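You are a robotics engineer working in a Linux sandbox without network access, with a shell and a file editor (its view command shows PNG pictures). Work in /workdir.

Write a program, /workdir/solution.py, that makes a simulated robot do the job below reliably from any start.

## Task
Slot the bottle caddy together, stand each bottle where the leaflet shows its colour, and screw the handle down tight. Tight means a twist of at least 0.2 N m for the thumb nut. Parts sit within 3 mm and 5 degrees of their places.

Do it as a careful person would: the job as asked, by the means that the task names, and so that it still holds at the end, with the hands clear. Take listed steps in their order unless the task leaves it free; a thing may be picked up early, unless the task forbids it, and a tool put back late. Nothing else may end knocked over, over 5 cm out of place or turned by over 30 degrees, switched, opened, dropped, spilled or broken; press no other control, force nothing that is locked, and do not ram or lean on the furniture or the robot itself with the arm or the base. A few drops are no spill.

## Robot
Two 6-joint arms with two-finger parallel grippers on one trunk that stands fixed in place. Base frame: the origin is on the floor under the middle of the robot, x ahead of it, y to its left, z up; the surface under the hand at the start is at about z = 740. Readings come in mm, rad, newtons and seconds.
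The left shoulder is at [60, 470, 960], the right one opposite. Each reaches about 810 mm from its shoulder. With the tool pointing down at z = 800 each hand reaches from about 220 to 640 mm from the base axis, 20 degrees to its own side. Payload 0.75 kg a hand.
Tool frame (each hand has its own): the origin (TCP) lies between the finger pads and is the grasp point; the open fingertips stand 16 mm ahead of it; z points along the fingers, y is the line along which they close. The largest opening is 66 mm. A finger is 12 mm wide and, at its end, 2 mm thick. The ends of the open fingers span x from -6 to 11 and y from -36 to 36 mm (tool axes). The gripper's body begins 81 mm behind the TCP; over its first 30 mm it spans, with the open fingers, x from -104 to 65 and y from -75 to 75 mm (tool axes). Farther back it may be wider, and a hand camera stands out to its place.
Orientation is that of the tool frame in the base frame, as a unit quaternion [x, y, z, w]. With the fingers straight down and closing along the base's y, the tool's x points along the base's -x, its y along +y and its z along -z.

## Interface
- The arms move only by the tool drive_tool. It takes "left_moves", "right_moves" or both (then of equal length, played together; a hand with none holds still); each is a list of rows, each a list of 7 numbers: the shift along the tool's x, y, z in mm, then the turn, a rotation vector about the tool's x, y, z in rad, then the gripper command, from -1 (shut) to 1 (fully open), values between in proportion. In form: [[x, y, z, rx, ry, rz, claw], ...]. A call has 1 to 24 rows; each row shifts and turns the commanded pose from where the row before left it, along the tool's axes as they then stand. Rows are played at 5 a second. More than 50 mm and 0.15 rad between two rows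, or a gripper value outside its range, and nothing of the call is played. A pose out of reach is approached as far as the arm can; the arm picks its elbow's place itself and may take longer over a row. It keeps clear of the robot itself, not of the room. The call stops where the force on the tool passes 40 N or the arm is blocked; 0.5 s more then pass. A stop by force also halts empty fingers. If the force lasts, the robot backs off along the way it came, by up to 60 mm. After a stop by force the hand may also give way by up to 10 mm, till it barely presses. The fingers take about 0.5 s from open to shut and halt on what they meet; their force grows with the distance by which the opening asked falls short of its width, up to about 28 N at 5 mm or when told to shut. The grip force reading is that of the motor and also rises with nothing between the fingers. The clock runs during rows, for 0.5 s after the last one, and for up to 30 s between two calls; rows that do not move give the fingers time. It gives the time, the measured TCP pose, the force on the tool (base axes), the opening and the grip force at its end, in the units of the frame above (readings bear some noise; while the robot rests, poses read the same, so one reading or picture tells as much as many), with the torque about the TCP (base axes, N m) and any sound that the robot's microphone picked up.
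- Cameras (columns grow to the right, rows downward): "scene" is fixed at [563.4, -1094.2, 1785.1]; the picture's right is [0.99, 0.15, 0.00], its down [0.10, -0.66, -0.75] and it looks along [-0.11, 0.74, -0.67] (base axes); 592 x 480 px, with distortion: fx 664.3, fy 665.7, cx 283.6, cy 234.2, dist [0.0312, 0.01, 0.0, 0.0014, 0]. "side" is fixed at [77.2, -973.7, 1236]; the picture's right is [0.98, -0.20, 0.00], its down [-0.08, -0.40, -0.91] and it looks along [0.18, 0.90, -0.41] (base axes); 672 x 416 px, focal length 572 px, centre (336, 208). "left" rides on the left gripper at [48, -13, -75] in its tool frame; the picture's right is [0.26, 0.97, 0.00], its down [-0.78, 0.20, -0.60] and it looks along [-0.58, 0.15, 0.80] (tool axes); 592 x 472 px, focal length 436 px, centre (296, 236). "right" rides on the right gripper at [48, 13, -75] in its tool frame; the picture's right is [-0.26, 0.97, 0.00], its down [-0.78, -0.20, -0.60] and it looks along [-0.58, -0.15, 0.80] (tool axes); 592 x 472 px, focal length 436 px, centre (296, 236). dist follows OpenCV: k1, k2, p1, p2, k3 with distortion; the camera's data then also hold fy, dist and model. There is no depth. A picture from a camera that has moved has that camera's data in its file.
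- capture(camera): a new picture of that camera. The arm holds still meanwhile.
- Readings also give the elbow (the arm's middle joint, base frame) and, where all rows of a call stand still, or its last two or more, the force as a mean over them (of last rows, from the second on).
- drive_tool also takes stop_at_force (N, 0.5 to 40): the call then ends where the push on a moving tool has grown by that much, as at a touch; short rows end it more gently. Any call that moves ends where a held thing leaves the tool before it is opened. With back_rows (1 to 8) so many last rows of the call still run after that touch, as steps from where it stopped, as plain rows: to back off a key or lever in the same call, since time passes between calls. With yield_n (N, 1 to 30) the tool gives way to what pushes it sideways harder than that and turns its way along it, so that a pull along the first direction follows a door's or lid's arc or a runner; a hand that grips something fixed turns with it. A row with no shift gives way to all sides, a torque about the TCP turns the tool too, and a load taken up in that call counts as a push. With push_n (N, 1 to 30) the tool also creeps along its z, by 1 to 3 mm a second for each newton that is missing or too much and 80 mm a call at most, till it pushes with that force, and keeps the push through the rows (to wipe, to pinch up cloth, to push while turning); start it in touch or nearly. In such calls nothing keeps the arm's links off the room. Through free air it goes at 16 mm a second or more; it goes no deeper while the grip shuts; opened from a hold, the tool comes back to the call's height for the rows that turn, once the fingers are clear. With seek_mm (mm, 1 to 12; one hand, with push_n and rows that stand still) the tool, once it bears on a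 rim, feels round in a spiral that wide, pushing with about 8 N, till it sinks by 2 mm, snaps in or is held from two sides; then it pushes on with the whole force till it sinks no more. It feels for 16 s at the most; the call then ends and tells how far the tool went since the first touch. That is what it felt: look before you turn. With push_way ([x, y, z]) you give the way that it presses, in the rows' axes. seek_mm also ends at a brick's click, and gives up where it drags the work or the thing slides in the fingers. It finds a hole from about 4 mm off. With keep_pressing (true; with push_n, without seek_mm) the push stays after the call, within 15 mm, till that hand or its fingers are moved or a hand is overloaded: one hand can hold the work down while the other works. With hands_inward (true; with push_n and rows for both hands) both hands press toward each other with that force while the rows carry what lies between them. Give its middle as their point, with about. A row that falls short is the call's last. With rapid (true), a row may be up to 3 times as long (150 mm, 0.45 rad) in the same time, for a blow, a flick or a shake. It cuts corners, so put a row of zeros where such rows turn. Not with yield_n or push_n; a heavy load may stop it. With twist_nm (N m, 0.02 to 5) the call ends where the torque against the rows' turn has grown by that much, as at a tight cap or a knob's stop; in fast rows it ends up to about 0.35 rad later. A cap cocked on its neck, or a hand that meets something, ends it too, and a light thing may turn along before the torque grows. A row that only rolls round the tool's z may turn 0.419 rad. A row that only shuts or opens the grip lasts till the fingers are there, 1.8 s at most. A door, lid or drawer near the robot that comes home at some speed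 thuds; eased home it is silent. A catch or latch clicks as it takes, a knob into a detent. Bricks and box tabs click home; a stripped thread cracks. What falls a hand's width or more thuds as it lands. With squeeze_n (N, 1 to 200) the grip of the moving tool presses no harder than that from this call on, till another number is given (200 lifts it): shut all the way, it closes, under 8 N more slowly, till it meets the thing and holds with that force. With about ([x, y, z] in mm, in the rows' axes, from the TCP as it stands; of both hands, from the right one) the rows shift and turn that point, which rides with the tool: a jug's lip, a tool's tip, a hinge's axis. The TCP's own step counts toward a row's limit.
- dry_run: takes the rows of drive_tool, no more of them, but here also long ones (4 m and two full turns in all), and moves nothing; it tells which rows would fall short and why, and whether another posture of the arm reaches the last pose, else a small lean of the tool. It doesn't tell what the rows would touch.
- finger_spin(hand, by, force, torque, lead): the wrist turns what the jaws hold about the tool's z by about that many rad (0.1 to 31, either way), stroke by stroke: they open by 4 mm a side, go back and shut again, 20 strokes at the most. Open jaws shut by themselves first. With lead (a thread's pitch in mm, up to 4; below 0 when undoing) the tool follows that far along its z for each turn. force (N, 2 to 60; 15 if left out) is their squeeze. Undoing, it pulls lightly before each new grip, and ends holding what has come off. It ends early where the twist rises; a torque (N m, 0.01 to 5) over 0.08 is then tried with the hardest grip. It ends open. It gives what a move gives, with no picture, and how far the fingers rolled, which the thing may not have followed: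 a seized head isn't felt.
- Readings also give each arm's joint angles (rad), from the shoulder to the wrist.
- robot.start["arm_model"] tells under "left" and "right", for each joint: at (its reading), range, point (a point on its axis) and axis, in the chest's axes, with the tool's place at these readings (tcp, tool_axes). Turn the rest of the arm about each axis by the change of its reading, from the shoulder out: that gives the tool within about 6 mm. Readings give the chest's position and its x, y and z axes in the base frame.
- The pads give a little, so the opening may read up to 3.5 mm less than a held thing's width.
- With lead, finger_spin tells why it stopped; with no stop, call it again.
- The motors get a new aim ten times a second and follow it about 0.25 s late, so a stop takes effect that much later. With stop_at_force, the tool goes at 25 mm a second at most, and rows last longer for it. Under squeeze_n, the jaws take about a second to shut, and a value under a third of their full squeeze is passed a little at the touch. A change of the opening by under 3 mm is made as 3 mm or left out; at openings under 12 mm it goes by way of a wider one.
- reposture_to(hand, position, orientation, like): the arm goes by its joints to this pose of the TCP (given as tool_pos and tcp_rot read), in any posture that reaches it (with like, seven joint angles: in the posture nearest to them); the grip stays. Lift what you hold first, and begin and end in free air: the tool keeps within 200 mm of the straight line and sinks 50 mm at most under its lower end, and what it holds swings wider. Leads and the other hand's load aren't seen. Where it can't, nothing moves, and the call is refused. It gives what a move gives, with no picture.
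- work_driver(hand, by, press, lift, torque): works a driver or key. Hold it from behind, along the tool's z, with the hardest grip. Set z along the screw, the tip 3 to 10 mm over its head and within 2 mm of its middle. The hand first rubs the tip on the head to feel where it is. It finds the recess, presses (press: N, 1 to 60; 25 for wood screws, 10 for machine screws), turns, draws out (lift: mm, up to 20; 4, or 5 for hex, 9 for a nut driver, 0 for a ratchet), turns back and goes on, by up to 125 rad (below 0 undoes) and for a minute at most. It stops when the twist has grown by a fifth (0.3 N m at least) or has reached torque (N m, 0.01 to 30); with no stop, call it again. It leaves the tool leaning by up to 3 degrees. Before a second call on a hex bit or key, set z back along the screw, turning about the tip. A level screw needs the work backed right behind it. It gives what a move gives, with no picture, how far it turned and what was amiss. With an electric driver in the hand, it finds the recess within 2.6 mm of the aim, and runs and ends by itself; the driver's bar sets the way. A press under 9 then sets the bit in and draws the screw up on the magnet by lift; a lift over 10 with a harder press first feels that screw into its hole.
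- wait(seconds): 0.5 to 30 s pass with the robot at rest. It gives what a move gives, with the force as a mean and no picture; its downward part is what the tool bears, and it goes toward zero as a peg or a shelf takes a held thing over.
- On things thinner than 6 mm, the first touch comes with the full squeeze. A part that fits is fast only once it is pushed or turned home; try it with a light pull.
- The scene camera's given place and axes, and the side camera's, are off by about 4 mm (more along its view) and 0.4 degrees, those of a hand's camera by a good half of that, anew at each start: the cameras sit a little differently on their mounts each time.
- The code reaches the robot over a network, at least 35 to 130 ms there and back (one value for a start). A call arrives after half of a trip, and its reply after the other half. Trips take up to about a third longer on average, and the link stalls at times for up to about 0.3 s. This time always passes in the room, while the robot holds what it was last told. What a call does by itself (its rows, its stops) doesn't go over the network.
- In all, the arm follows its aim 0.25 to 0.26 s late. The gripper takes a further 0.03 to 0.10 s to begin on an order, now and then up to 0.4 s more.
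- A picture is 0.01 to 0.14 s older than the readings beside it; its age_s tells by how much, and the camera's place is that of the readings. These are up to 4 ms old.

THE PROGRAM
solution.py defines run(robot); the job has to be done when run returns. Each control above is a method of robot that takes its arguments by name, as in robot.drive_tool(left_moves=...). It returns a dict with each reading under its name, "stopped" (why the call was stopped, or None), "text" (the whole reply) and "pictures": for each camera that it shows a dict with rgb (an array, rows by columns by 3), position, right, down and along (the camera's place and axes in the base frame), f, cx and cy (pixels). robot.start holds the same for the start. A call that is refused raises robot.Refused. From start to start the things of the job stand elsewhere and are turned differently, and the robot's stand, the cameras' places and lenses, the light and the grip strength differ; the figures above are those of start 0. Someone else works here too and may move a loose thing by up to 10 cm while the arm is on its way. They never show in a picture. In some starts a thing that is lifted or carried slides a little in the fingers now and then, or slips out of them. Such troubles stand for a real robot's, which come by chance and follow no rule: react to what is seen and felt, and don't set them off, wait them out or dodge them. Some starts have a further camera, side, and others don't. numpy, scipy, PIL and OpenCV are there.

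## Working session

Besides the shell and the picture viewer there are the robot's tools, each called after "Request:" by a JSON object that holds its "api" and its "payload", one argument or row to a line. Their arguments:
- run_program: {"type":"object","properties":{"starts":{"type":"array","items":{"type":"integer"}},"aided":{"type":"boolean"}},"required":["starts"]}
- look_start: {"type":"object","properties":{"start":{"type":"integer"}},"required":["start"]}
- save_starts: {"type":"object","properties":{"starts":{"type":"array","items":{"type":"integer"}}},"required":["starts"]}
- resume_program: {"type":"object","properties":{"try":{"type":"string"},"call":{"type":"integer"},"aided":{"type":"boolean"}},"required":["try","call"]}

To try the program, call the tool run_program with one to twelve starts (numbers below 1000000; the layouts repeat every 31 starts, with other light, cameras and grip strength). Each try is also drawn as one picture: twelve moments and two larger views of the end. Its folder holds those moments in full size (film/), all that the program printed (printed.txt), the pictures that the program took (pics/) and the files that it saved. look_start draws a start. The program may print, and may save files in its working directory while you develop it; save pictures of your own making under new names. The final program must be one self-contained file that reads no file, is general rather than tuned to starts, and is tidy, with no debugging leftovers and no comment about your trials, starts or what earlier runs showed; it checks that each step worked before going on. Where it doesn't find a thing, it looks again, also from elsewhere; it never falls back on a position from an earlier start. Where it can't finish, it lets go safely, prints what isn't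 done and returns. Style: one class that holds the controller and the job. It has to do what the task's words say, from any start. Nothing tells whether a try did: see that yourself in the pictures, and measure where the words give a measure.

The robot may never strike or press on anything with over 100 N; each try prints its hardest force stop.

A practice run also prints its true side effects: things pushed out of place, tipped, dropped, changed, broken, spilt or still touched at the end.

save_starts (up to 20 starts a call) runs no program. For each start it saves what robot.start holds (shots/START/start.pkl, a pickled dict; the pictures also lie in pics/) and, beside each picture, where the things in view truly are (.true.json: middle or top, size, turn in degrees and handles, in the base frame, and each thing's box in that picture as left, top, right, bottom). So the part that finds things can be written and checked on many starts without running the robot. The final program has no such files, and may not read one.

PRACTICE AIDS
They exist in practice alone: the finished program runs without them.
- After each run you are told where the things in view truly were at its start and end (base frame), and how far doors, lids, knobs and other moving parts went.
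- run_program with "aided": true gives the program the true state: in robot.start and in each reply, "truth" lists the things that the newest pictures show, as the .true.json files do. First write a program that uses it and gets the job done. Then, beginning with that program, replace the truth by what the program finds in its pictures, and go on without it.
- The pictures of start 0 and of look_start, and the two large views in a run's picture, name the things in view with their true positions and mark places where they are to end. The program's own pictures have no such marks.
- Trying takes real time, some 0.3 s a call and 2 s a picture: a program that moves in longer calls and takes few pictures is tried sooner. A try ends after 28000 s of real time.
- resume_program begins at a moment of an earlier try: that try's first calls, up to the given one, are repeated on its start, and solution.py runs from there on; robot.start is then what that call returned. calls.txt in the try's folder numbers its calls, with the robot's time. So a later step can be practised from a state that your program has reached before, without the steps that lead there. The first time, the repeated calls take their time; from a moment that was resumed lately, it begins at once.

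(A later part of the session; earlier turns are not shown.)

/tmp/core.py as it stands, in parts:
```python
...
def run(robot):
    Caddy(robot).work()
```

Request:
{"api": "run_program", "payload": {
  "starts": [346,347,348,349,350,352,353,354,355,356]
}}

```text
start 346: the program ran to its end; ended at 1509 s after 897 calls; force stops 0; side effects: none; picture: runs/067_start346/film.png
truly, at the start (base frame, mm): caddy frame middle [489.0, -120.0, 834.0], turned -104.0 degrees; side board middle [393.0, 230.0, 779.0], turned -117.0 degrees; side board middle [427.0, 212.0, 779.0], turned -117.0 degrees; middle board middle [461.0, 195.0, 779.0], turned -117.0 degrees; cross board middle [494.0, 177.0, 779.0], turned -117.0 degrees; cross board middle [528.0, 160.0, 779.0], turned -117.0 degrees; bitter stubby bottle middle [346.0, -399.0, 812.0], turned 112.0 degrees; bitter stubby bottle middle [407.0, -545.0, 812.0], turned 81.0 degrees; cider stubby bottle middle [632.0, -310.0, 812.0], turned 176.0 degrees; cider stubby bottle middle [633.0, -189.0, 812.0], turned -72.0 degrees; ginger stubby bottle middle [364.0, -287.0, 812.0], turned -156.0 degrees; ginger stubby bottle middle [269.0, -517.0, 812.0], turned 3.0 degrees; handle bar middle [649.0, 214.0, 747.0], turned 91.0 degrees; thumb nut middle [356.0, -138.0, 747.0], turned 60.0 degrees; thumb nut middle [339.0, -193.0, 747.0], turned 153.0 degrees; board stand middle [461.0, 195.0, 751.0], turned -117.0 degrees
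truly, at the end (base frame, mm): caddy frame middle [355.0, -174.0, 834.0], turned -85.0 degrees; side board middle [287.0, -180.0, 783.0], turned -85.0 degrees; middle board middle [355.0, -174.0, 783.0], turned -85.0 degrees; cross board middle [352.0, -140.0, 783.0], turned 5.0 degrees; cross board middle [358.0, -209.0, 783.0], turned 5.0 degrees; bitter stubby bottle middle [315.0, -108.0, 824.0], turned -174.0 degrees; bitter stubby bottle middle [395.0, -240.0, 824.0], turned 160.0 degrees; cider stubby bottle middle [389.0, -171.0, 824.0], turned -150.0 degrees; cider stubby bottle middle [320.0, -176.0, 824.0], turned -67.0 degrees; ginger stubby bottle middle [326.0, -244.0, 824.0], turned 163.0 degrees; ginger stubby bottle middle [386.0, -103.0, 824.0], turned 141.0 degrees; handle bar middle [356.0, -173.0, 912.0], turned 94.0 degrees; thumb nut middle [347.0, -63.0, 927.0], turned 94.0 degrees; thumb nut middle [364.0, -284.0, 927.0], turned 30.0 degrees
The caddy is assembled, filled and screwed tight.

start 347: the program ran to its end; ended at 1467 s after 829 calls; force stops 0; side effects: none; picture: runs/067_start347/film.png
truly, at the start (base frame, mm): caddy frame middle [510.0, -20.0, 834.0], turned -136.0 degrees; side board middle [330.0, 252.0, 779.0], turned -89.0 degrees; side board middle [368.0, 253.0, 779.0], turned -89.0 degrees; middle board middle [406.0, 254.0, 779.0], turned -89.0 degrees; cross board middle [444.0, 255.0, 779.0], turned -89.0 degrees; cross board middle [482.0, 255.0, 779.0], turned -89.0 degrees; bitter stubby bottle middle [339.0, -291.0, 812.0], turned 100.0 degrees; bitter stubby bottle middle [500.0, -532.0, 812.0], turned -89.0 degrees; cider stubby bottle middle [521.0, -238.0, 812.0],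 turned 143.0 degrees; cider stubby bottle middle [591.0, -348.0, 812.0], turned 55.0 degrees; ginger stubby bottle middle [324.0, -457.0, 812.0], turned 81.0 degrees; ginger stubby bottle middle [441.0, -358.0, 812.0], turned 83.0 degrees; handle bar middle [588.0, 277.0, 747.0], turned -82.0 degrees; thumb nut middle [320.0, -93.0, 747.0], turned -40.0 degrees; thumb nut middle [330.0, 11.0, 747.0], turned -135.0 degrees; board stand middle [406.0, 254.0, 751.0], turned -89.0 degrees
truly, at the end (base frame, mm): caddy frame middle [383.0, -58.0, 834.0], turned -96.0 degrees; side board middle [315.0, -51.0, 783.0], turned -96.0 degrees; side board middle [450.0, -66.0, 783.0], turned -96.0 degrees; middle board middle [382.0, -58.0, 783.0], turned -96.0 degrees; cross board middle [379.0, -92.0, 783.0], turned -6.0 degrees; cross board middle [386.0, -25.0, 783.0], turned -6.0 degrees; bitter stubby bottle middle [356.0, 13.0, 824.0], turned 170.0 degrees; bitter stubby bottle middle [410.0, -128.0, 824.0], turned -20.0 degrees; cider stubby bottle middle [350.0, -54.0, 824.0], turned 151.0 degrees; cider stubby bottle middle [417.0, -61.0, 824.0], turned 93.0 degrees; ginger stubby bottle middle [342.0, -122.0, 824.0], turned 29.0 degrees; ginger stubby bottle middle [424.0, 7.0, 824.0], turned 105.0 degrees; handle bar middle [384.0, -59.0, 912.0], turned -96.0 degrees; thumb nut middle [371.0, -168.0, 927.0], turned 35.0 degrees; thumb nut middle [395.0, 52.0, 927.0], turned -100.0 degrees; board stand middle [408.0, 254.0, 751.0], turned -89.0 degrees
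Trouble: the nut slipped out of the left hand
The caddy is assembled, filled and screwed tight.

start 348: the program ran to its end; ended at 1195 s after 713 calls; force stops 0; side effects: none; picture: runs/067_start348/film.png
truly, at the start (base frame, mm): caddy frame middle [458.0, -24.0, 834.0], turned -86.0 degrees; side board middle [279.0, 288.0, 779.0], turned -85.0 degrees; side board middle [317.0, 291.0, 779.0], turned -85.0 degrees; middle board middle [355.0, 294.0, 779.0], turned -85.0 degrees; cross board middle [393.0, 297.0, 779.0], turned -85.0 degrees; cross board middle [431.0, 300.0, 779.0], turned -85.0 degrees; bitter stubby bottle middle [335.0, -408.0, 812.0], turned 102.0 degrees; bitter stubby bottle middle [527.0, -456.0, 812.0], turned -75.0 degrees; cider stubby bottle middle [569.0, -207.0, 812.0], turned -79.0 degrees; cider stubby bottle middle [285.0, -88.0, 812.0], turned -173.0 degrees; ginger stubby bottle middle [447.0, -216.0, 812.0], turned -84.0 degrees; ginger stubby bottle middle [499.0, -358.0, 812.0], turned -80.0 degrees; handle bar middle [544.0, 263.0, 747.0], turned -85.0 degrees; thumb nut middle [276.0, 109.0, 747.0], turned -36.0 degrees; thumb nut middle [574.0, 78.0, 747.0], turned -166.0 degrees; board stand middle [355.0, 294.0, 751.0], turned -85.0 degrees
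truly, at the end (base frame, mm): caddy frame middle [344.0, -71.0, 834.0], turned -83.0 degrees; side board middle [277.0, -79.0, 783.0], turned -83.0 degrees; side board middle [412.0, -63.0, 783.0], turned -83.0 degrees; middle board middle [345.0, -71.0, 783.0], turned -83.0 degrees; cross board middle [341.0, -37.0, 783.0], turned -173.0 degrees; cross board middle [348.0, -105.0, 783.0], turned 7.0 degrees; bitter stubby bottle middle [303.0, -8.0, 824.0], turned -176.0 degrees; bitter stubby bottle middle [387.0, -134.0, 824.0], turned 7.0 degrees; cider stubby bottle middle [378.0, -66.0, 824.0], turned -41.0 degrees; cider stubby bottle middle [311.0, -75.0, 824.0], turned -151.0 degrees; ginger stubby bottle middle [320.0, -142.0, 824.0], turned -154.0 degrees; ginger stubby bottle middle [371.0, 1.0, 824.0], turned -13.0 degrees; handle bar middle [344.0, -72.0, 912.0], turned -83.0 degrees; thumb nut middle [331.0, 39.0, 927.0], turned -134.0 degrees; thumb nut middle [358.0, -181.0, 927.0], turned 125.0 degrees; board stand middle [355.0, 294.0, 751.0], turned -85.0 degrees
The caddy is assembled, filled and screwed tight.

start 349: the program ran to its end; ended at 1853 s after 1180 calls; force stops 2, the hardest at 47 N; side effects: none; picture: runs/067_start349/film.png
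truly, at the start (base frame, mm): caddy frame middle [390.0, 40.0, 834.0], turned -90.0 degrees; side board middle [204.0, 325.0, 779.0], turned -83.0 degrees; side board middle [242.0, 330.0, 779.0], turned -83.0 degrees; middle board middle [280.0, 335.0, 779.0], turned -83.0 degrees; cross board middle [318.0, 339.0, 779.0], turned -83.0 degrees; cross board middle [355.0, 344.0, 779.0], turned -83.0 degrees; bitter stubby bottle middle [442.0, -187.0, 812.0], turned -102.0 degrees; bitter stubby bottle middle [407.0, -434.0, 812.0], turned 153.0 degrees; cider stubby bottle middle [238.0, -324.0, 812.0], turned -56.0 degrees; cider stubby bottle middle [231.0, 55.0, 812.0], turned -37.0 degrees; ginger stubby bottle middle [270.0, -200.0, 812.0], turned 113.0 degrees; ginger stubby bottle middle [447.0, -286.0, 812.0], turned 53.0 degrees; handle bar middle [453.0, 428.0, 747.0], turned 91.0 degrees; thumb nut middle [227.0, -70.0, 747.0], turned -117.0 degrees; thumb nut middle [522.0, -24.0, 747.0], turned 143.0 degrees; leaflet middle [584.0, 455.0, 873.0], turned -89.0 degrees
truly, at the end (base frame, mm): caddy frame middle [345.0, -45.0, 834.0], turned -104.0 degrees; side board middle [279.0, -29.0, 783.0], turned 76.0 degrees; side board middle [411.0, -63.0, 783.0], turned -105.0 degrees; middle board middle [345.0, -46.0, 783.0], turned -105.0 degrees; cross board middle [354.0, -14.0, 783.0], turned -14.0 degrees; cross board middle [337.0, -78.0, 783.0], turned -15.0 degrees; bitter stubby bottle middle [330.0, 29.0, 824.0], turned -26.0 degrees; bitter stubby bottle middle [360.0, -119.0, 824.0], turned -145.0 degrees; cider stubby bottle middle [377.0, -54.0, 824.0], turned -27.0 degrees; cider stubby bottle middle [313.0, -36.0, 824.0], turned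 -66.0 degrees; ginger stubby bottle middle [295.0, -102.0, 824.0], turned 54.0 degrees; ginger stubby bottle middle [395.0, 12.0, 824.0], turned 57.0 degrees; handle bar middle [346.0, -45.0, 912.0], turned 76.0 degrees; thumb nut middle [318.0, -153.0, 927.0], turned -122.0 degrees; thumb nut middle [373.0, 62.0, 927.0], turned 137.0 degrees; board stand middle [309.0, 335.0, 751.0], turned -84.0 degrees
Trouble: the side does not go into its place
Trouble: the left arm was stopped
Trouble: the left arm was stopped
The caddy is assembled, filled and screwed tight.

start 350: the program ran to its end; ended at 1559 s after 978 calls; force stops 0; side effects: none; picture: runs/067_start350/film.png
truly, at the start (base frame, mm): caddy frame middle [508.0, -108.0, 834.0], turned -176.0 degrees; side board middle [408.0, 200.0, 779.0], turned -108.0 degrees; side board middle [444.0, 188.0, 779.0], turned -108.0 degrees; middle board middle [480.0, 176.0, 779.0], turned -108.0 degrees; cross board middle [516.0, 164.0, 779.0], turned -108.0 degrees; cross board middle [552.0, 152.0, 779.0], turned -108.0 degrees; bitter stubby bottle middle [539.0, -546.0, 812.0], turned 107.0 degrees; bitter stubby bottle middle [591.0, -304.0, 812.0], turned 60.0 degrees; cider stubby bottle middle [338.0, -463.0, 812.0], turned -120.0 degrees; cider stubby bottle middle [477.0, -318.0, 812.0], turned -93.0 degrees; ginger stubby bottle middle [566.0, -444.0, 812.0], turned -106.0 degrees; ginger stubby bottle middle [390.0, -562.0, 812.0], turned -36.0 degrees; handle bar middle [683.0, 285.0, 747.0], turned -90.0 degrees; thumb nut middle [352.0, -292.0, 747.0], turned -87.0 degrees; thumb nut middle [348.0, 53.0, 747.0], turned 40.0 degrees; board stand middle [480.0,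 176.0, 751.0], turned -108.0 degrees
truly, at the end (base frame, mm): caddy frame middle [383.0, -54.0, 834.0], turned 88.0 degrees; side board middle [315.0, -51.0, 783.0], turned -92.0 degrees; side board middle [451.0, -57.0, 783.0], turned -92.0 degrees; middle board middle [384.0, -54.0, 783.0], turned -92.0 degrees; cross board middle [385.0, -20.0, 783.0], turned -2.0 degrees; cross board middle [382.0, -88.0, 783.0], turned -2.0 degrees; bitter stubby bottle middle [413.0, -122.0, 824.0], turned 177.0 degrees; bitter stubby bottle middle [353.0, 15.0, 824.0], turned 147.0 degrees; cider stubby bottle middle [349.0, -52.0, 824.0], turned -93.0 degrees; cider stubby bottle middle [418.0, -54.0, 824.0], turned -65.0 degrees; ginger stubby bottle middle [419.0, 13.0, 824.0], turned -78.0 degrees; ginger stubby bottle middle [346.0, -119.0, 824.0], turned 96.0 degrees; handle bar middle [384.0, -54.0, 912.0], turned -92.0 degrees; thumb nut middle [378.0, -164.0, 927.0], turned -8.0 degrees; thumb nut middle [388.0, 57.0, 927.0], turned -62.0 degrees
The caddy is assembled, filled and screwed tight.

start 352: the program ran to its end; ended at 1354 s after 803 calls; force stops 0; side effects: none; picture: runs/067_start352/film.png
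truly, at the start (base frame, mm): caddy frame middle [549.0, -20.0, 834.0], turned 11.0 degrees; side board middle [301.0, 323.0, 779.0], turned -72.0 degrees; side board middle [337.0, 335.0, 779.0], turned -72.0 degrees; middle board middle [373.0, 347.0, 779.0], turned -72.0 degrees; cross board middle [409.0, 358.0, 779.0], turned -72.0 degrees; cross board middle [445.0, 370.0, 779.0], turned -72.0 degrees; bitter stubby bottle middle [460.0, -360.0, 812.0], turned 67.0 degrees; bitter stubby bottle middle [375.0, -274.0, 812.0], turned 80.0 degrees; cider stubby bottle middle [683.0, -274.0, 812.0], turned -169.0 degrees; cider stubby bottle middle [312.0, 25.0, 812.0], turned 37.0 degrees; ginger stubby bottle middle [398.0, 133.0, 812.0], turned -49.0 degrees; ginger stubby bottle middle [352.0, -105.0, 812.0], turned -3.0 degrees; handle bar middle [507.0, 387.0, 747.0], turned -86.0 degrees; thumb nut middle [314.0, 144.0, 747.0], turned 83.0 degrees; thumb nut middle [690.0, -147.0, 747.0], turned -177.0 degrees; board stand middle [373.0, 347.0, 751.0], turned -72.0 degrees
truly, at the end (base frame, mm): caddy frame middle [357.0, -9.0, 834.0], turned -81.0 degrees; side board middle [289.0, -20.0, 783.0], turned 99.0 degrees; side board middle [423.0, 1.0, 783.0], turned -81.0 degrees; middle board middle [356.0, -10.0, 783.0], turned -81.0 degrees; cross board middle [351.0, 24.0, 783.0], turned -171.0 degrees; cross board middle [361.0, -44.0, 783.0], turned -171.0 degrees; bitter stubby bottle middle [401.0, -70.0, 824.0], turned 136.0 degrees; bitter stubby bottle middle [312.0, 53.0, 824.0], turned 163.0 degrees; cider stubby bottle middle [322.0, -14.0, 824.0], turned -175.0 degrees; cider stubby bottle middle [389.0, -3.0, 824.0], turned 46.0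 degrees; ginger stubby bottle middle [379.0, 63.0, 824.0], turned -85.0 degrees; ginger stubby bottle middle [334.0, -80.0, 824.0], turned -38.0 degrees; handle bar middle [356.0, -9.0, 912.0], turned -81.0 degrees; thumb nut middle [339.0, 100.0, 927.0], turned -177.0 degrees; thumb nut middle [374.0, -119.0, 927.0], turned -68.0 degrees; board stand middle [375.0, 347.0, 751.0], turned -72.0 degrees
The caddy is assembled, filled and screwed tight.

start 353: the program ran to its end; ended at 1469 s after 880 calls; force stops 0; side effects: none; picture: runs/067_start353/film.png
truly, at the start (base frame, mm): caddy frame middle [580.0, -68.0, 834.0], turned 169.0 degrees; side board middle [256.0, 169.0, 779.0], turned -78.0 degrees; side board middle [294.0, 177.0, 779.0], turned -78.0 degrees; middle board middle [331.0, 185.0, 779.0], turned -78.0 degrees; cross board middle [368.0, 193.0, 779.0], turned -78.0 degrees; cross board middle [405.0, 201.0, 779.0], turned -78.0 degrees; bitter stubby bottle middle [521.0, -304.0, 812.0], turned -12.0 degrees; bitter stubby bottle middle [576.0, -436.0, 812.0], turned -153.0 degrees; cider stubby bottle middle [405.0, -528.0, 812.0], turned 26.0 degrees; cider stubby bottle middle [420.0, -232.0, 812.0], turned -3.0 degrees; ginger stubby bottle middle [369.0, 11.0, 812.0], turned 62.0 degrees; ginger stubby bottle middle [346.0, -304.0, 812.0], turned -86.0 degrees; handle bar middle [513.0, 293.0, 747.0], turned 99.0 degrees; thumb nut middle [246.0, -248.0, 747.0], turned 130.0 degrees; thumb nut middle [287.0, -378.0, 747.0], turned -172.0 degrees; board stand middle [331.0, 185.0, 751.0], turned -78.0 degrees
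truly, at the end (base frame, mm): caddy frame middle [303.0, -133.0, 834.0], turned 99.0 degrees; side board middle [235.0, -144.0, 783.0], turned -81.0 degrees; side board middle [369.0, -121.0, 783.0], turned -81.0 degrees; middle board middle [302.0, -132.0, 783.0], turned -81.0 degrees; cross board middle [308.0, -165.0, 783.0], turned 9.0 degrees; cross board middle [297.0, -99.0, 783.0], turned 9.0 degrees; bitter stubby bottle middle [257.0, -70.0, 824.0], turned 88.0 degrees; bitter stubby bottle middle [347.0, -194.0, 824.0], turned -70.0 degrees; cider stubby bottle middle [336.0, -127.0, 824.0], turned 80.0 degrees; cider stubby bottle middle [270.0, -138.0, 824.0], turned 23.0 degrees; ginger stubby bottle middle [280.0, -205.0, 824.0], turned 25.0 degrees; ginger stubby bottle middle [324.0, -61.0, 824.0], turned 43.0 degrees; handle bar middle [302.0, -134.0, 912.0], turned 100.0 degrees; thumb nut middle [321.0, -242.0, 927.0], turned 46.0 degrees; thumb nut middle [285.0, -23.0, 927.0], turned -83.0 degrees
The caddy is assembled, filled and screwed tight.

start 354: the program ran to its end; ended at 1392 s after 839 calls; force stops 0; side effects: none; picture: runs/067_start354/film.png
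truly, at the start (base frame, mm): caddy frame middle [471.0, -13.0, 834.0], turned 80.0 degrees; side board middle [402.0, 340.0, 779.0], turned -110.0 degrees; side board middle [438.0, 327.0, 779.0], turned -110.0 degrees; middle board middle [474.0, 314.0, 779.0], turned -110.0 degrees; cross board middle [509.0, 301.0, 779.0], turned -110.0 degrees; cross board middle [545.0, 287.0, 779.0], turned -110.0 degrees; bitter stubby bottle middle [212.0, -254.0, 812.0], turned -11.0 degrees; bitter stubby bottle middle [376.0, -376.0, 812.0], turned 152.0 degrees; cider stubby bottle middle [284.0, -446.0, 812.0], turned 71.0 degrees; cider stubby bottle middle [414.0, -226.0, 812.0], turned -72.0 degrees; ginger stubby bottle middle [290.0, -52.0, 812.0], turned -175.0 degrees; ginger stubby bottle middle [303.0, -310.0, 812.0], turned 171.0 degrees; handle bar middle [663.0, 255.0, 747.0], turned -103.0 degrees; thumb nut middle [617.0, 57.0, 747.0], turned 109.0 degrees; thumb nut middle [332.0, 102.0, 747.0], turned -110.0 degrees; board stand middle [474.0, 314.0, 751.0], turned -110.0 degrees
truly, at the end (base frame, mm): caddy frame middle [339.0, -12.0, 834.0], turned 96.0 degrees; side board middle [407.0, -5.0, 783.0], turned -84.0 degrees; side board middle [272.0, -19.0, 783.0], turned -84.0 degrees; middle board middle [339.0, -13.0, 783.0], turned -84.0 degrees; cross board middle [336.0, 21.0, 783.0], turned -174.0 degrees; cross board middle [343.0, -47.0, 783.0], turned 6.0 degrees; bitter stubby bottle middle [299.0, 53.0, 824.0], turned 70.0 degrees; bitter stubby bottle middle [381.0, -77.0, 824.0], turned -140.0 degrees; cider stubby bottle middle [307.0, -16.0, 824.0], turned 106.0 degrees; cider stubby bottle middle [373.0, -9.0, 824.0], turned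 -20.0 degrees; ginger stubby bottle middle [366.0, 59.0, 824.0], turned 174.0 degrees; ginger stubby bottle middle [313.0, -83.0, 824.0], turned 131.0 degrees; handle bar middle [341.0, -13.0, 912.0], turned -84.0 degrees; thumb nut middle [352.0, -123.0, 927.0], turned 40.0 degrees; thumb nut middle [327.0, 98.0, 927.0], turned -129.0 degrees; board stand middle [469.0, 315.0, 751.0], turned -110.0 degrees
Trouble: the ginger slipped out of the right hand
The caddy is assembled, filled and screwed tight.

start 355: the program ran to its end; ended at 1303 s after 765 calls; force stops 0; side effects: none; picture: runs/067_start355/film.png
truly, at the start (base frame, mm): caddy frame middle [459.0, 141.0, 834.0], turned 4.0 degrees; side board middle [308.0, 347.0, 779.0], turned -94.0 degrees; side board middle [346.0, 345.0, 779.0], turned -94.0 degrees; middle board middle [384.0, 342.0, 779.0], turned -94.0 degrees; cross board middle [422.0, 340.0, 779.0], turned -94.0 degrees; cross board middle [460.0, 337.0, 779.0], turned -94.0 degrees; bitter stubby bottle middle [579.0, -349.0, 812.0], turned -8.0 degrees; bitter stubby bottle middle [591.0, -37.0, 812.0], turned 159.0 degrees; cider stubby bottle middle [425.0, -251.0, 812.0], turned 35.0 degrees; cider stubby bottle middle [357.0, -349.0, 812.0], turned -173.0 degrees; ginger stubby bottle middle [460.0, -63.0, 812.0], turned 38.0 degrees; ginger stubby bottle middle [692.0, -213.0, 812.0], turned -17.0 degrees; handle bar middle [610.0, 394.0, 747.0], turned 106.0 degrees; thumb nut middle [478.0, -146.0, 747.0], turned -6.0 degrees; thumb nut middle [333.0, -47.0, 747.0], turned 8.0 degrees; board stand middle [384.0, 342.0, 751.0], turned -94.0 degrees
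truly, at the end (base frame, mm): caddy frame middle [368.0, -57.0, 834.0], turned 96.0 degrees; side board middle [436.0, -50.0, 783.0], turned 96.0 degrees; side board middle [300.0, -64.0, 783.0], turned -84.0 degrees; middle board middle [368.0, -57.0, 783.0], turned 96.0 degrees; cross board middle [371.0, -92.0, 783.0], turned 6.0 degrees; cross board middle [365.0, -24.0, 783.0], turned 6.0 degrees; bitter stubby bottle middle [408.0, -120.0, 824.0], turned 57.0 degrees; bitter stubby bottle middle [326.0, 8.0, 824.0], turned -165.0 degrees; cider stubby bottle middle [402.0, -55.0, 824.0], turned 84.0 degrees; cider stubby bottle middle [333.0, -60.0, 824.0], turned -152.0 degrees; ginger stubby bottle middle [394.0, 15.0, 824.0], turned 103.0 degrees; ginger stubby bottle middle [341.0, -128.0, 824.0], turned -72.0 degrees; handle bar middle [367.0, -57.0, 912.0], turned 96.0 degrees; thumb nut middle [356.0, 53.0, 927.0], turned -163.0 degrees; thumb nut middle [379.0, -167.0, 927.0], turned 109.0 degrees; board stand middle [382.0, 342.0, 751.0], turned -94.0 degrees
The caddy is assembled, filled and screwed tight.

start 356: the program ran to its end; ended at 1855 s after 1229 calls; force stops 0; side effects: none; picture: runs/067_start356/film.png
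truly, at the start (base frame, mm): caddy frame middle [601.0, 55.0, 834.0], turned -74.0 degrees; side board middle [427.0, 384.0, 779.0], turned -93.0 degrees; side board middle [465.0, 382.0, 779.0], turned -93.0 degrees; middle board middle [503.0, 380.0, 779.0], turned -93.0 degrees; cross board middle [541.0, 378.0, 779.0], turned -93.0 degrees; cross board middle [579.0, 377.0, 779.0], turned -93.0 degrees; bitter stubby bottle middle [370.0, -207.0, 812.0], turned 23.0 degrees; bitter stubby bottle middle [571.0, -439.0, 812.0], turned 86.0 degrees; cider stubby bottle middle [472.0, -326.0, 812.0], turned 44.0 degrees; cider stubby bottle middle [678.0, -153.0, 812.0], turned 150.0 degrees; ginger stubby bottle middle [526.0, -133.0, 812.0], turned 49.0 degrees; ginger stubby bottle middle [574.0, -310.0, 812.0], turned 11.0 degrees; handle bar middle [671.0, 330.0, 747.0], turned -88.0 degrees; thumb nut middle [448.0, -5.0, 747.0], turned -115.0 degrees; thumb nut middle [573.0, 239.0, 747.0], turned -15.0 degrees; board stand middle [503.0, 380.0, 751.0], turned -93.0 degrees
truly, at the end (base frame, mm): caddy frame middle [394.0, -58.0, 834.0], turned -78.0 degrees; side board middle [461.0, -44.0, 783.0], turned -78.0 degrees; side board middle [328.0, -72.0, 783.0], turned -78.0 degrees; middle board middle [394.0, -58.0, 783.0], turned -78.0 degrees; cross board middle [402.0, -92.0, 783.0], turned -168.0 degrees; cross board middle [387.0, -26.0, 783.0], turned 12.0 degrees; bitter stubby bottle middle [346.0, 2.0, 824.0], turned 111.0 degrees; bitter stubby bottle middle [441.0, -117.0, 824.0], turned 157.0 degrees; cider stubby bottle middle [427.0, -50.0, 824.0], turned 87.0 degrees; cider stubby bottle middle [363.0, -64.0, 824.0], turned -178.0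 degrees; ginger stubby bottle middle [376.0, -131.0, 824.0], turned 15.0 degrees; ginger stubby bottle middle [413.0, 15.0, 824.0], turned 34.0 degrees; handle bar middle [395.0, -58.0, 912.0], turned -78.0 degrees; thumb nut middle [418.0, -166.0, 927.0], turned -80.0 degrees; thumb nut middle [371.0, 51.0, 927.0], turned -7.0 degrees; board stand middle [501.0, 381.0, 751.0], turned -92.0 degrees
Trouble: the ginger slipped out of the right hand
The caddy is assembled, filled and screwed tight.
```

```bash
cd /workdir && cat > /tmp/end67.txt <<'E'
346: caddy frame middle [355.0, -174.0, 834.0], turned -85.0 degrees; side board middle [287.0, -180.0, 783.0], turned -85.0 degrees; middle board middle [355.0, -174.0, 783.0], turned -85.0 degrees; cross board middle [352.0, -140.0, 783.0], turned 5.0 degrees; cross board middle [358.0, -209.0, 783.0], turned 5.0 degrees; bitter stubby bottle middle [315.0, -108.0, 824.0], turned -174.0 degrees; bitter stubby bottle middle [395.0, -240.0, 824.0], turned 160.0 degrees; cider stubby bottle middle [389.0, -171.0, 824.0], turned -150.0 degrees; cider stubby bottle middle [320.0, -176.0, 824.0], turned -67.0 degrees; ginger stubby bottle middle [326.0, -244.0, 824.0], turned 163.0 degrees; ginger stubby bottle middle [386.0, -103.0, 824.0], turned 141.0 degrees; handle bar middle [356.0, -173.0, 912.0], turned 94.0 degrees; thumb nut middle [347.0, -63.0, 927.0], turned 94.0 degrees; thumb nut middle [364.0, -284.0, 927.0], turned 30.0 degrees
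347: caddy frame middle [383.0, -58.0, 834.0], turned -96.0 degrees; side board middle [315.0, -51.0, 783.0], turned -96.0 degrees; side board middle [450.0, -66.0, 783.0], turned -96.0 degrees; middle board middle [382.0, -58.0, 783.0], turned -96.0 degrees; cross board middle [379.0, -92.0, 783.0], turned -6.0 degrees; cross board middle [386.0, -25.0, 783.0], turned -6.0 degrees; bitter stubby bottle middle [356.0, 13.0, 824.0], turned 170.0 degrees; bitter stubby bottle middle [410.0, -128.0, 824.0], turned -20.0 degrees; cider stubby bottle middle [350.0, -54.0, 824.0], turned 151.0 degrees; cider stubby bottle middle [417.0, -61.0, 824.0], turned 93.0 degrees; ginger stubby bottle middle [342.0, -122.0, 824.0], turned 29.0 degrees; ginger stubby bottle middle [424.0, 7.0, 824.0], turned 105.0 degrees; handle bar middle [384.0, -59.0, 912.0], turned -96.0 degrees; thumb nut middle [371.0, -168.0, 927.0], turned 35.0 degrees; thumb nut middle [395.0, 52.0, 927.0], turned -100.0 degrees
348: caddy frame middle [344.0, -71.0, 834.0], turned -83.0 degrees; side board middle [277.0, -79.0, 783.0], turned -83.0 degrees; side board middle [412.0, -63.0, 783.0], turned -83.0 degrees; middle board middle [345.0, -71.0, 783.0], turned -83.0 degrees; cross board middle [341.0, -37.0, 783.0], turned -173.0 degrees; cross board middle [348.0, -105.0, 783.0], turned 7.0 degrees; bitter stubby bottle middle [303.0, -8.0, 824.0], turned -176.0 degrees; bitter stubby bottle middle [387.0, -134.0, 824.0], turned 7.0 degrees; cider stubby bottle middle [378.0, -66.0, 824.0], turned -41.0 degrees; cider stubby bottle middle [311.0, -75.0, 824.0], turned -151.0 degrees; ginger stubby bottle middle [320.0, -142.0, 824.0], turned -154.0 degrees; ginger stubby bottle middle [371.0, 1.0, 824.0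], turned -13.0 degrees; handle bar middle [344.0, -72.0, 912.0], turned -83.0 degrees; thumb nut middle [331.0, 39.0, 927.0], turned -134.0 degrees; thumb nut middle [358.0, -181.0, 927.0], turned 125.0 degrees
349: caddy frame middle [345.0, -45.0, 834.0], turned -104.0 degrees; side board middle [279.0, -29.0, 783.0], turned 76.0 degrees; side board middle [411.0, -63.0, 783.0], turned -105.0 degrees; middle board middle [345.0, -46.0, 783.0], turned -105.0 degrees; cross board middle [354.0, -14.0, 783.0], turned -14.0 degrees; cross board middle [337.0, -78.0, 783.0], turned -15.0 degrees; bitter stubby bottle middle [330.0, 29.0, 824.0], turned -26.0 degrees; bitter stubby bottle middle [360.0, -119.0, 824.0], turned -145.0 degrees; cider stubby bottle middle [377.0, -54.0, 824.0], turned -27.0 degrees; cider stubby bottle middle [313.0, -36.0, 824.0], turned -66.0 degrees; ginger stubby bottle middle [295.0, -102.0, 824.0], turned 54.0 degrees; ginger stubby bottle middle [395.0, 12.0, 824.0], turned 57.0 degrees; handle bar middle [346.0, -45.0, 912.0], turned 76.0 degrees; thumb nut middle [318.0, -153.0, 927.0], turned -122.0 degrees; thumb nut middle [373.0, 62.0, 927.0], turned 137.0 degrees
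350: caddy frame middle [383.0, -54.0, 834.0], turned 88.0 degrees; side board middle [315.0, -51.0, 783.0], turned -92.0 degrees; side board middle [451.0, -57.0, 783.0], turned -92.0 degrees; middle board middle [384.0, -54.0, 783.0], turned -92.0 degrees; cross board middle [385.0, -20.0, 783.0], turned -2.0 degrees; cross board middle [382.0, -88.0, 783.0], turned -2.0 degrees; bitter stubby bottle middle [413.0, -122.0, 824.0], turned 177.0 degrees; bitter stubby bottle middle [353.0, 15.0, 824.0], turned 147.0 degrees; cider stubby bottle middle [349.0, -52.0, 824.0], turned -93.0 degrees; cider stubby bottle middle [418.0, -54.0, 824.0], turned -65.0 degrees; ginger stubby bottle middle [419.0, 13.0, 824.0], turned -78.0 degrees; ginger stubby bottle middle [346.0, -119.0, 824.0], turned 96.0 degrees; handle bar middle [384.0, -54.0, 912.0], turned -92.0 degrees; thumb nut middle [378.0, -164.0, 927.0], turned -8.0 degrees; thumb nut middle [388.0, 57.0, 927.0], turned -62.0 degrees
352: caddy frame middle [357.0, -9.0, 834.0], turned -81.0 degrees; side board middle [289.0, -20.0, 783.0], turned 99.0 degrees; side board middle [423.0, 1.0, 783.0], turned -81.0 degrees; middle board middle [356.0, -10.0, 783.0], turned -81.0 degrees; cross board middle [351.0, 24.0, 783.0], turned -171.0 degrees; cross board middle [361.0, -44.0, 783.0], turned -171.0 degrees; bitter stubby bottle middle [401.0, -70.0, 824.0], turned 136.0 degrees; bitter stubby bottle middle [312.0, 53.0, 824.0], turned 163.0 degrees; cider stubby bottle middle [322.0, -14.0, 824.0], turned -175.0 degrees; cider stubby bottle middle [389.0, -3.0, 824.0], turned 46.0 degrees; ginger stubby bottle middle [379.0, 63.0, 824.0], turned -85.0 degrees; ginger stubby bottle middle [334.0, -80.0, 824.0],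 turned -38.0 degrees; handle bar middle [356.0, -9.0, 912.0], turned -81.0 degrees; thumb nut middle [339.0, 100.0, 927.0], turned -177.0 degrees; thumb nut middle [374.0, -119.0, 927.0], turned -68.0 degrees
353: caddy frame middle [303.0, -133.0, 834.0], turned 99.0 degrees; side board middle [235.0, -144.0, 783.0], turned -81.0 degrees; side board middle [369.0, -121.0, 783.0], turned -81.0 degrees; middle board middle [302.0, -132.0, 783.0], turned -81.0 degrees; cross board middle [308.0, -165.0, 783.0], turned 9.0 degrees; cross board middle [297.0, -99.0, 783.0], turned 9.0 degrees; bitter stubby bottle middle [257.0, -70.0, 824.0], turned 88.0 degrees; bitter stubby bottle middle [347.0, -194.0, 824.0], turned -70.0 degrees; cider stubby bottle middle [336.0, -127.0, 824.0], turned 80.0 degrees; cider stubby bottle middle [270.0, -138.0, 824.0], turned 23.0 degrees; ginger stubby bottle middle [280.0, -205.0, 824.0], turned 25.0 degrees; ginger stubby bottle middle [324.0, -61.0, 824.0], turned 43.0 degrees; handle bar middle [302.0, -134.0, 912.0], turned 100.0 degrees; thumb nut middle [321.0, -242.0, 927.0], turned 46.0 degrees; thumb nut middle [285.0, -23.0, 927.0], turned -83.0 degrees
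354: caddy frame middle [339.0, -12.0, 834.0], turned 96.0 degrees; side board middle [407.0, -5.0, 783.0], turned -84.0 degrees; side board middle [272.0, -19.0, 783.0], turned -84.0 degrees; middle board middle [339.0, -13.0, 783.0], turned -84.0 degrees; cross board middle [336.0, 21.0, 783.0], turned -174.0 degrees; cross board middle [343.0, -47.0, 783.0], turned 6.0 degrees; bitter stubby bottle middle [299.0, 53.0, 824.0], turned 70.0 degrees; bitter stubby bottle middle [381.0, -77.0, 824.0], turned -140.0 degrees; cider stubby bottle middle [307.0, -16.0, 824.0], turned 106.0 degrees; cider stubby bottle middle [373.0, -9.0, 824.0], turned -20.0 degrees; ginger stubby bottle middle [366.0, 59.0, 824.0], turned 174.0 degrees; ginger stubby bottle middle [313.0, -83.0, 824.0], turned 131.0 degrees; handle bar middle [341.0, -13.0, 912.0], turned -84.0 degrees; thumb nut middle [352.0, -123.0, 927.0], turned 40.0 degrees; thumb nut middle [327.0, 98.0, 927.0], turned -129.0 degrees
355: caddy frame middle [368.0, -57.0, 834.0], turned 96.0 degrees; side board middle [436.0, -50.0, 783.0], turned 96.0 degrees; side board middle [300.0, -64.0, 783.0], turned -84.0 degrees; middle board middle [368.0, -57.0, 783.0], turned 96.0 degrees; cross board middle [371.0, -92.0, 783.0], turned 6.0 degrees; cross board middle [365.0, -24.0, 783.0], turned 6.0 degrees; bitter stubby bottle middle [408.0, -120.0, 824.0], turned 57.0 degrees; bitter stubby bottle middle [326.0, 8.0, 824.0], turned -165.0 degrees; cider stubby bottle middle [402.0, -55.0, 824.0], turned 84.0 degrees; cider stubby bottle middle [333.0, -60.0, 824.0], turned -152.0 degrees; ginger stubby bottle middle [394.0, 15.0, 824.0], turned 103.0 degrees; ginger stubby bottle middle [341.0, -128.0, 824.0], turned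 -72.0 degrees; handle bar middle [367.0, -57.0, 912.0], turned 96.0 degrees; thumb nut middle [356.0, 53.0, 927.0], turned -163.0 degrees; thumb nut middle [379.0, -167.0, 927.0], turned 109.0 degrees
356: caddy frame middle [394.0, -58.0, 834.0], turned -78.0 degrees; side board middle [461.0, -44.0, 783.0], turned -78.0 degrees; side board middle [328.0, -72.0, 783.0], turned -78.0 degrees; middle board middle [394.0, -58.0, 783.0], turned -78.0 degrees; cross board middle [402.0, -92.0, 783.0], turned -168.0 degrees; cross board middle [387.0, -26.0, 783.0], turned 12.0 degrees; bitter stubby bottle middle [346.0, 2.0, 824.0], turned 111.0 degrees; bitter stubby bottle middle [441.0, -117.0, 824.0], turned 157.0 degrees; cider stubby bottle middle [427.0, -50.0, 824.0], turned 87.0 degrees; cider stubby bottle middle [363.0, -64.0, 824.0], turned -178.0 degrees; ginger stubby bottle middle [376.0, -131.0, 824.0], turned 15.0 degrees; ginger stubby bottle middle [413.0, 15.0, 824.0], turned 34.0 degrees; handle bar middle [395.0, -58.0, 912.0], turned -78.0 degrees; thumb nut middle [418.0, -166.0, 927.0], turned -80.0 degrees; thumb nut middle [371.0, 51.0, 927.0], turned -7.0 degrees
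E
python dev/endcheck.py < /tmp/end67.txt; ls runs/067_start346/pics | grep png | tail -150 | tr '\n' ' ' | sed 's/.png//g' | cut -c1-900; echo; grep -n "reposture" runs/067_start349/calls.txt | head -20
```

```text
346 board 1.2mm/0 bottle 2.4mm/0 bar 1.2mm/1 nut 0.7mm/0 bcggcb [1.2, 1.1, 0.2, 1.5, 0.9, 2.4]
347 board 0.8mm/0 bottle 1.6mm/0 bar 1.5mm/0 nut 0.5mm/0 bcggcb [0.3, 1.6, 1.1, 0.9, 0.4, 1.2]
348 board 0.7mm/0 bottle 1.2mm/0 bar 1.1mm/0 nut 0.2mm/0 bcggcb [0.7, 0.7, 0.9, 0.3, 1.2, 1.1]
349 board 1.4mm/1 bottle 1.6mm/0 bar 0.9mm/0 nut 0.3mm/0 bcggcb [0.8, 1.6, 1.2, 1.3, 1.1, 0.2]
350 board 0.9mm/0 bottle 1.7mm/0 bar 0.9mm/0 nut 0.8mm/0 bcggcb [1.7, 1.1, 0.4, 1.5, 1.1, 1.3]
352 board 1.2mm/0 bottle 2.1mm/0 bar 0.7mm/0 nut 0.2mm/0 bcggcb [1.4, 0.7, 1.2, 1.5, 0.3, 2.1]
353 board 1.1mm/0 bottle 1.7mm/0 bar 1.7mm/1 nut 0.4mm/0 bcggcb [1.5, 0.3, 0.3, 0.9, 0.2, 1.7]
354 board 0.9mm/0 bottle 1.8mm/0 bar 1.7mm/0 nut 0.5mm/0 bcggcb [1.8, 0.8, 1.4, 0.3, 0.3, 0.7]
355 board 1.1mm/0 bottle 1.4mm/0 bar 0.8mm/0 nut 0.6mm/0 bcggcb [1.4, 1.4, 1.4, 1.2, 1.1, 0.3]
356 board 1.3mm/0 bottle 2.2mm/0 bar 0.6mm/0 nut 0.5mm/0 bcggcb [1.0, 0.9, 1.0, 2.2, 0.8, 0.7]
543_left 544_right 548_right 552_right 558_left 559_right 561_left 562_right 564_left 565_right 567_left 568_right 570_left 571_right 573_left 574_right 576_left 577_right 580_left 581_right 585_left 586_right 588_left 589_right 591_left 592_right 595_left 596_right 598_left 599_right 601_left 602_right 605_left 606_right 610_left 611_right 613_left 614_right 617_left 618_right 622_left 623_right 625_left 626_right 628_left 629_right 631_left 632_right 635_left 636_right 641_left 642_right 644_left 645_right 648_left 649_right 653_left 654_right 656_left 657_right 660_left 661_right 665_right 669_right 676_left 677_right 679_left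 680_right 682_left 683_right 685_left 686_right 688_left 689_right 692_left 693_right 697_left 698_right 700_left 701_right 704_left 705_right 710_left 714_left 721_right 722_left 724_right 725_left 727_right 728_left 730_right 731_left 733_right 734_left 737_ri

1:1 1.0 s reposture_to
3:3 5.5 s reposture_to
302:302 482.3 s reposture_to
321:321 520.0 s reposture_to
1076:1076 1672.6 s reposture_to
1162:1162 1824.8 s reposture_to
```

View /workdir/runs/067_start346/film.png

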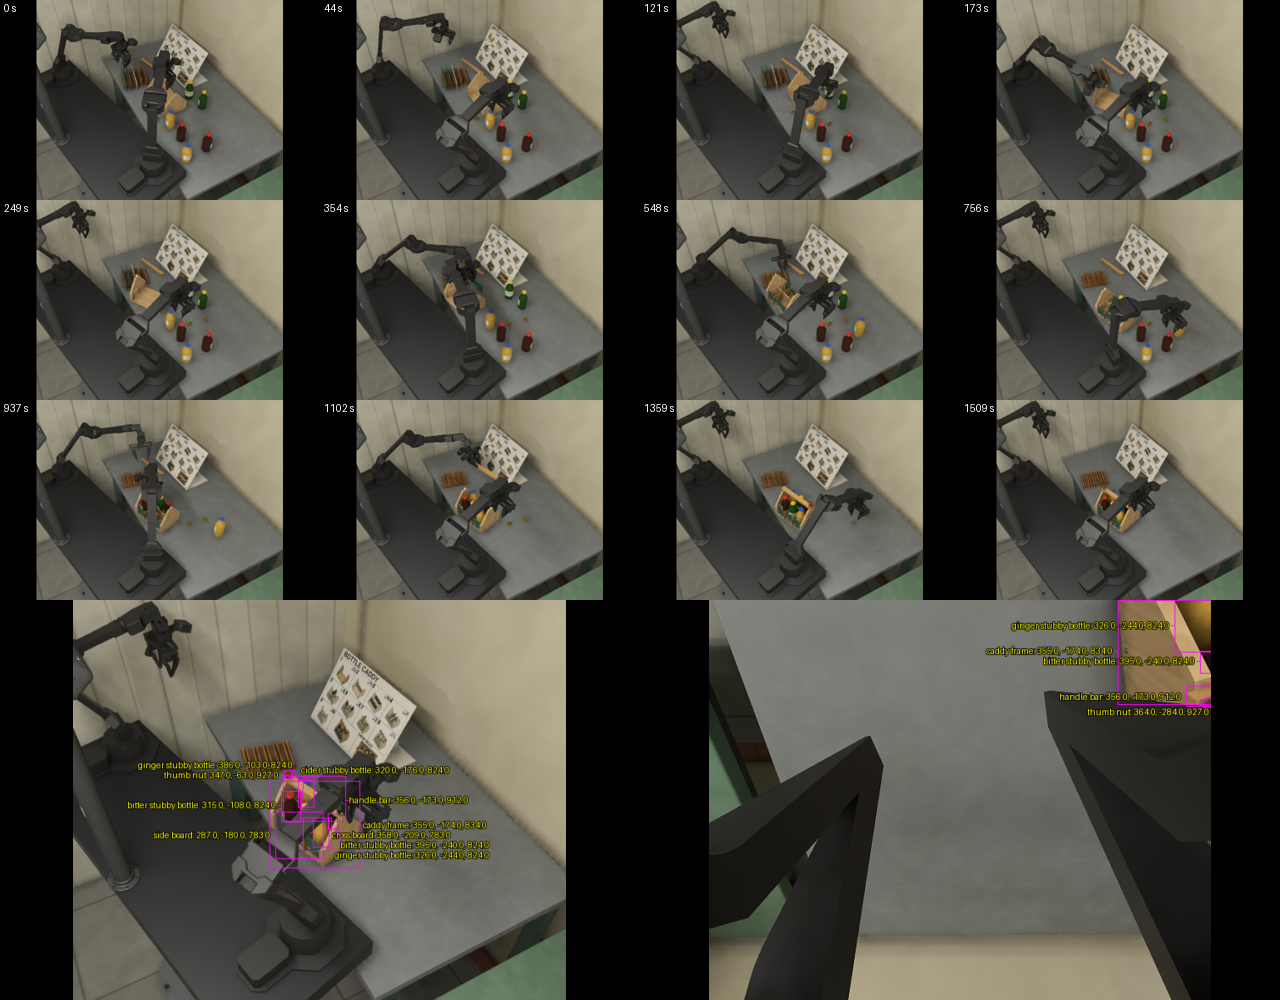

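```bash
cd /workdir && python - <<'E'
import glob,cv2,numpy as np,re
def sheet(run,times,cam=None):
    calls=[l.split() for l in open(f'runs/{run}/calls.txt')];T=[float(c[1]) for c in calls if c[3]=='capture']
    P=sorted((f for f in glob.glob(f'runs/{run}/pics/*.png') if '/000_' not in f),key=lambda f:int(f.split('/')[-1].split('_')[0]));assert len(P)==len(T),(len(P),len(T))
    out=[]
    for t in times:
        i=min((i for i in range(len(P)) if not cam or cam in P[i]),key=lambda i:abs(T[i]-t));im=cv2.resize(cv2.rotate(cv2.imread(P[i]),cv2.ROTATE_180),None,fx=.65,fy=.65);cv2.putText(im,f'{run[-3:]} {T[i]:.0f}s {P[i].split("/")[-1]}',(5,20),0,.55,(0,255,255),2);out.append(im)
    return np.hstack(out)
cv2.imwrite('view/a.png',np.vstack([sheet('067_start346',(480,560,620,680)),sheet('067_start349',(270,320,370,400),'right'),sheet('067_start349',(470,480,518,560),'right')]))
E
```

```text
(no output)
```

View /workdir/view/a.png

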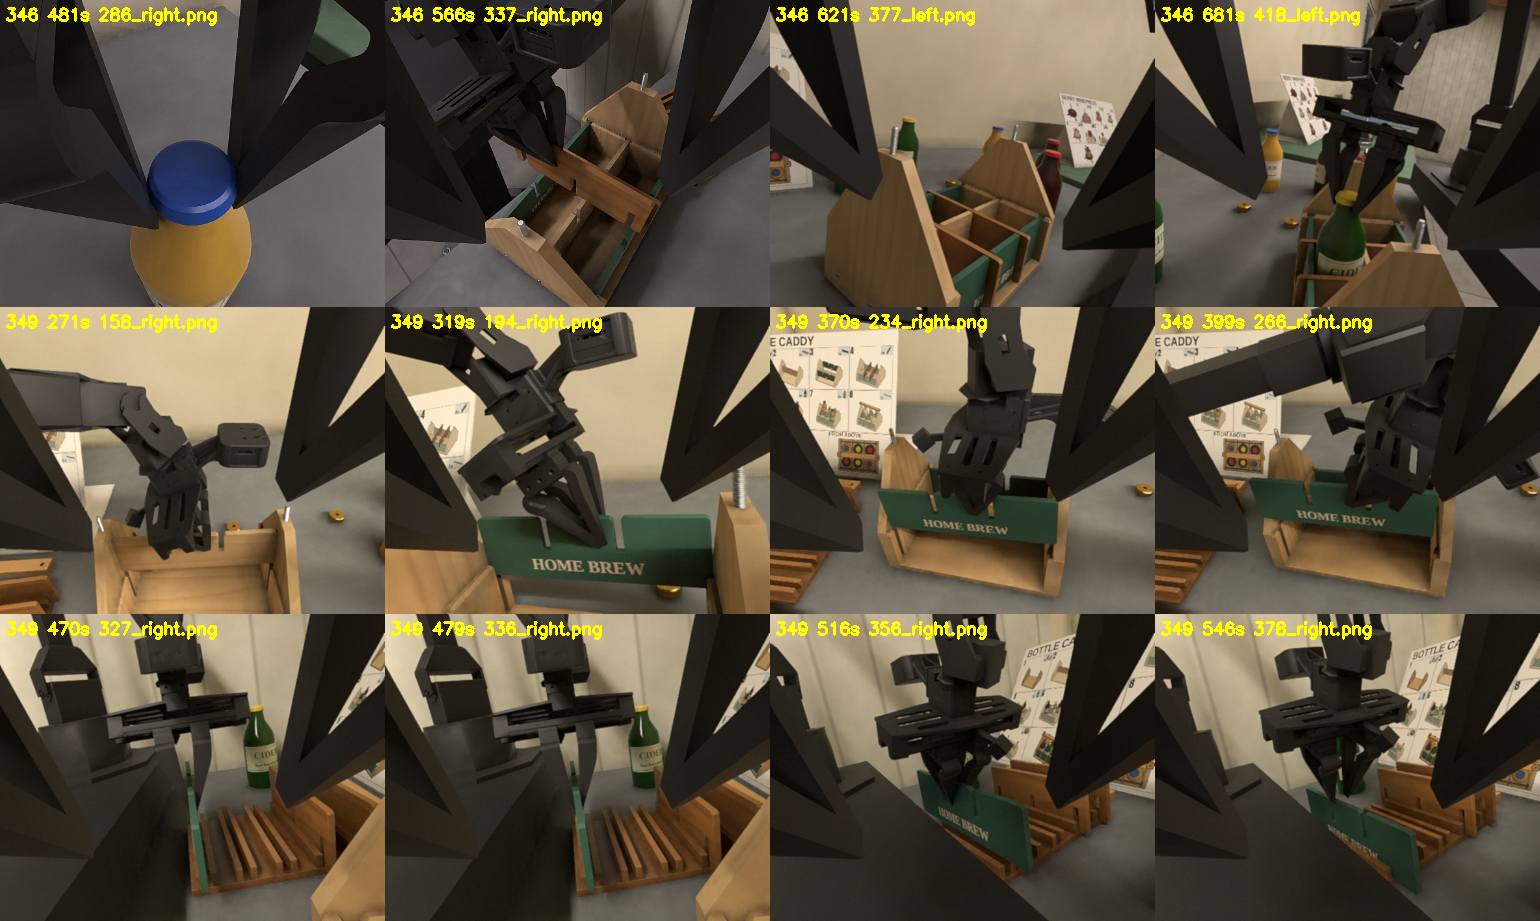

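```bash
cd /workdir && md5sum solution.py runs/067_start346/solution.py runs/067_start356/solution.py && grep -c "^class " solution.py && grep -niE "debug|trial|truth|pickle|open\(|imwrite|todo|start [0-9]" solution.py; grep -n "print(" solution.py; head -22 solution.py
```

```text
04c114fb5848c7f1552e97886e00c2c1  solution.py
04c114fb5848c7f1552e97886e00c2c1  runs/067_start346/solution.py
04c114fb5848c7f1552e97886e00c2c1  runs/067_start356/solution.py
1
2583:            print(f"Trouble: {trouble}")
2599:        print(f"Not in place: {', '.join(left)}." if left else "The caddy is assembled, filled and screwed tight.")
"""Slots the bottle caddy together, fills it as the leaflet shows, and screws the handle down.

The hand cameras match shape models to their pictures. One Kalman filter holds the places of all
things together with the errors of both arms, so that each look improves both. Lengths are in mm.
"""
from contextlib import suppress
from functools import cache
from itertools import permutations, product
from types import SimpleNamespace

import cv2
import numpy as np
from numpy.linalg import inv, norm
from scipy.interpolate import PchipInterpolator
from scipy.ndimage import gaussian_filter1d, map_coordinates
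from scipy.sparse.csgraph import dijkstra
from scipy.spatial import ConvexHull
from scipy.spatial.transform import Rotation

TABLE = 740.0
HANDS = ("left", "right")
OTHER = {"left": "right", "right": "left"}
```

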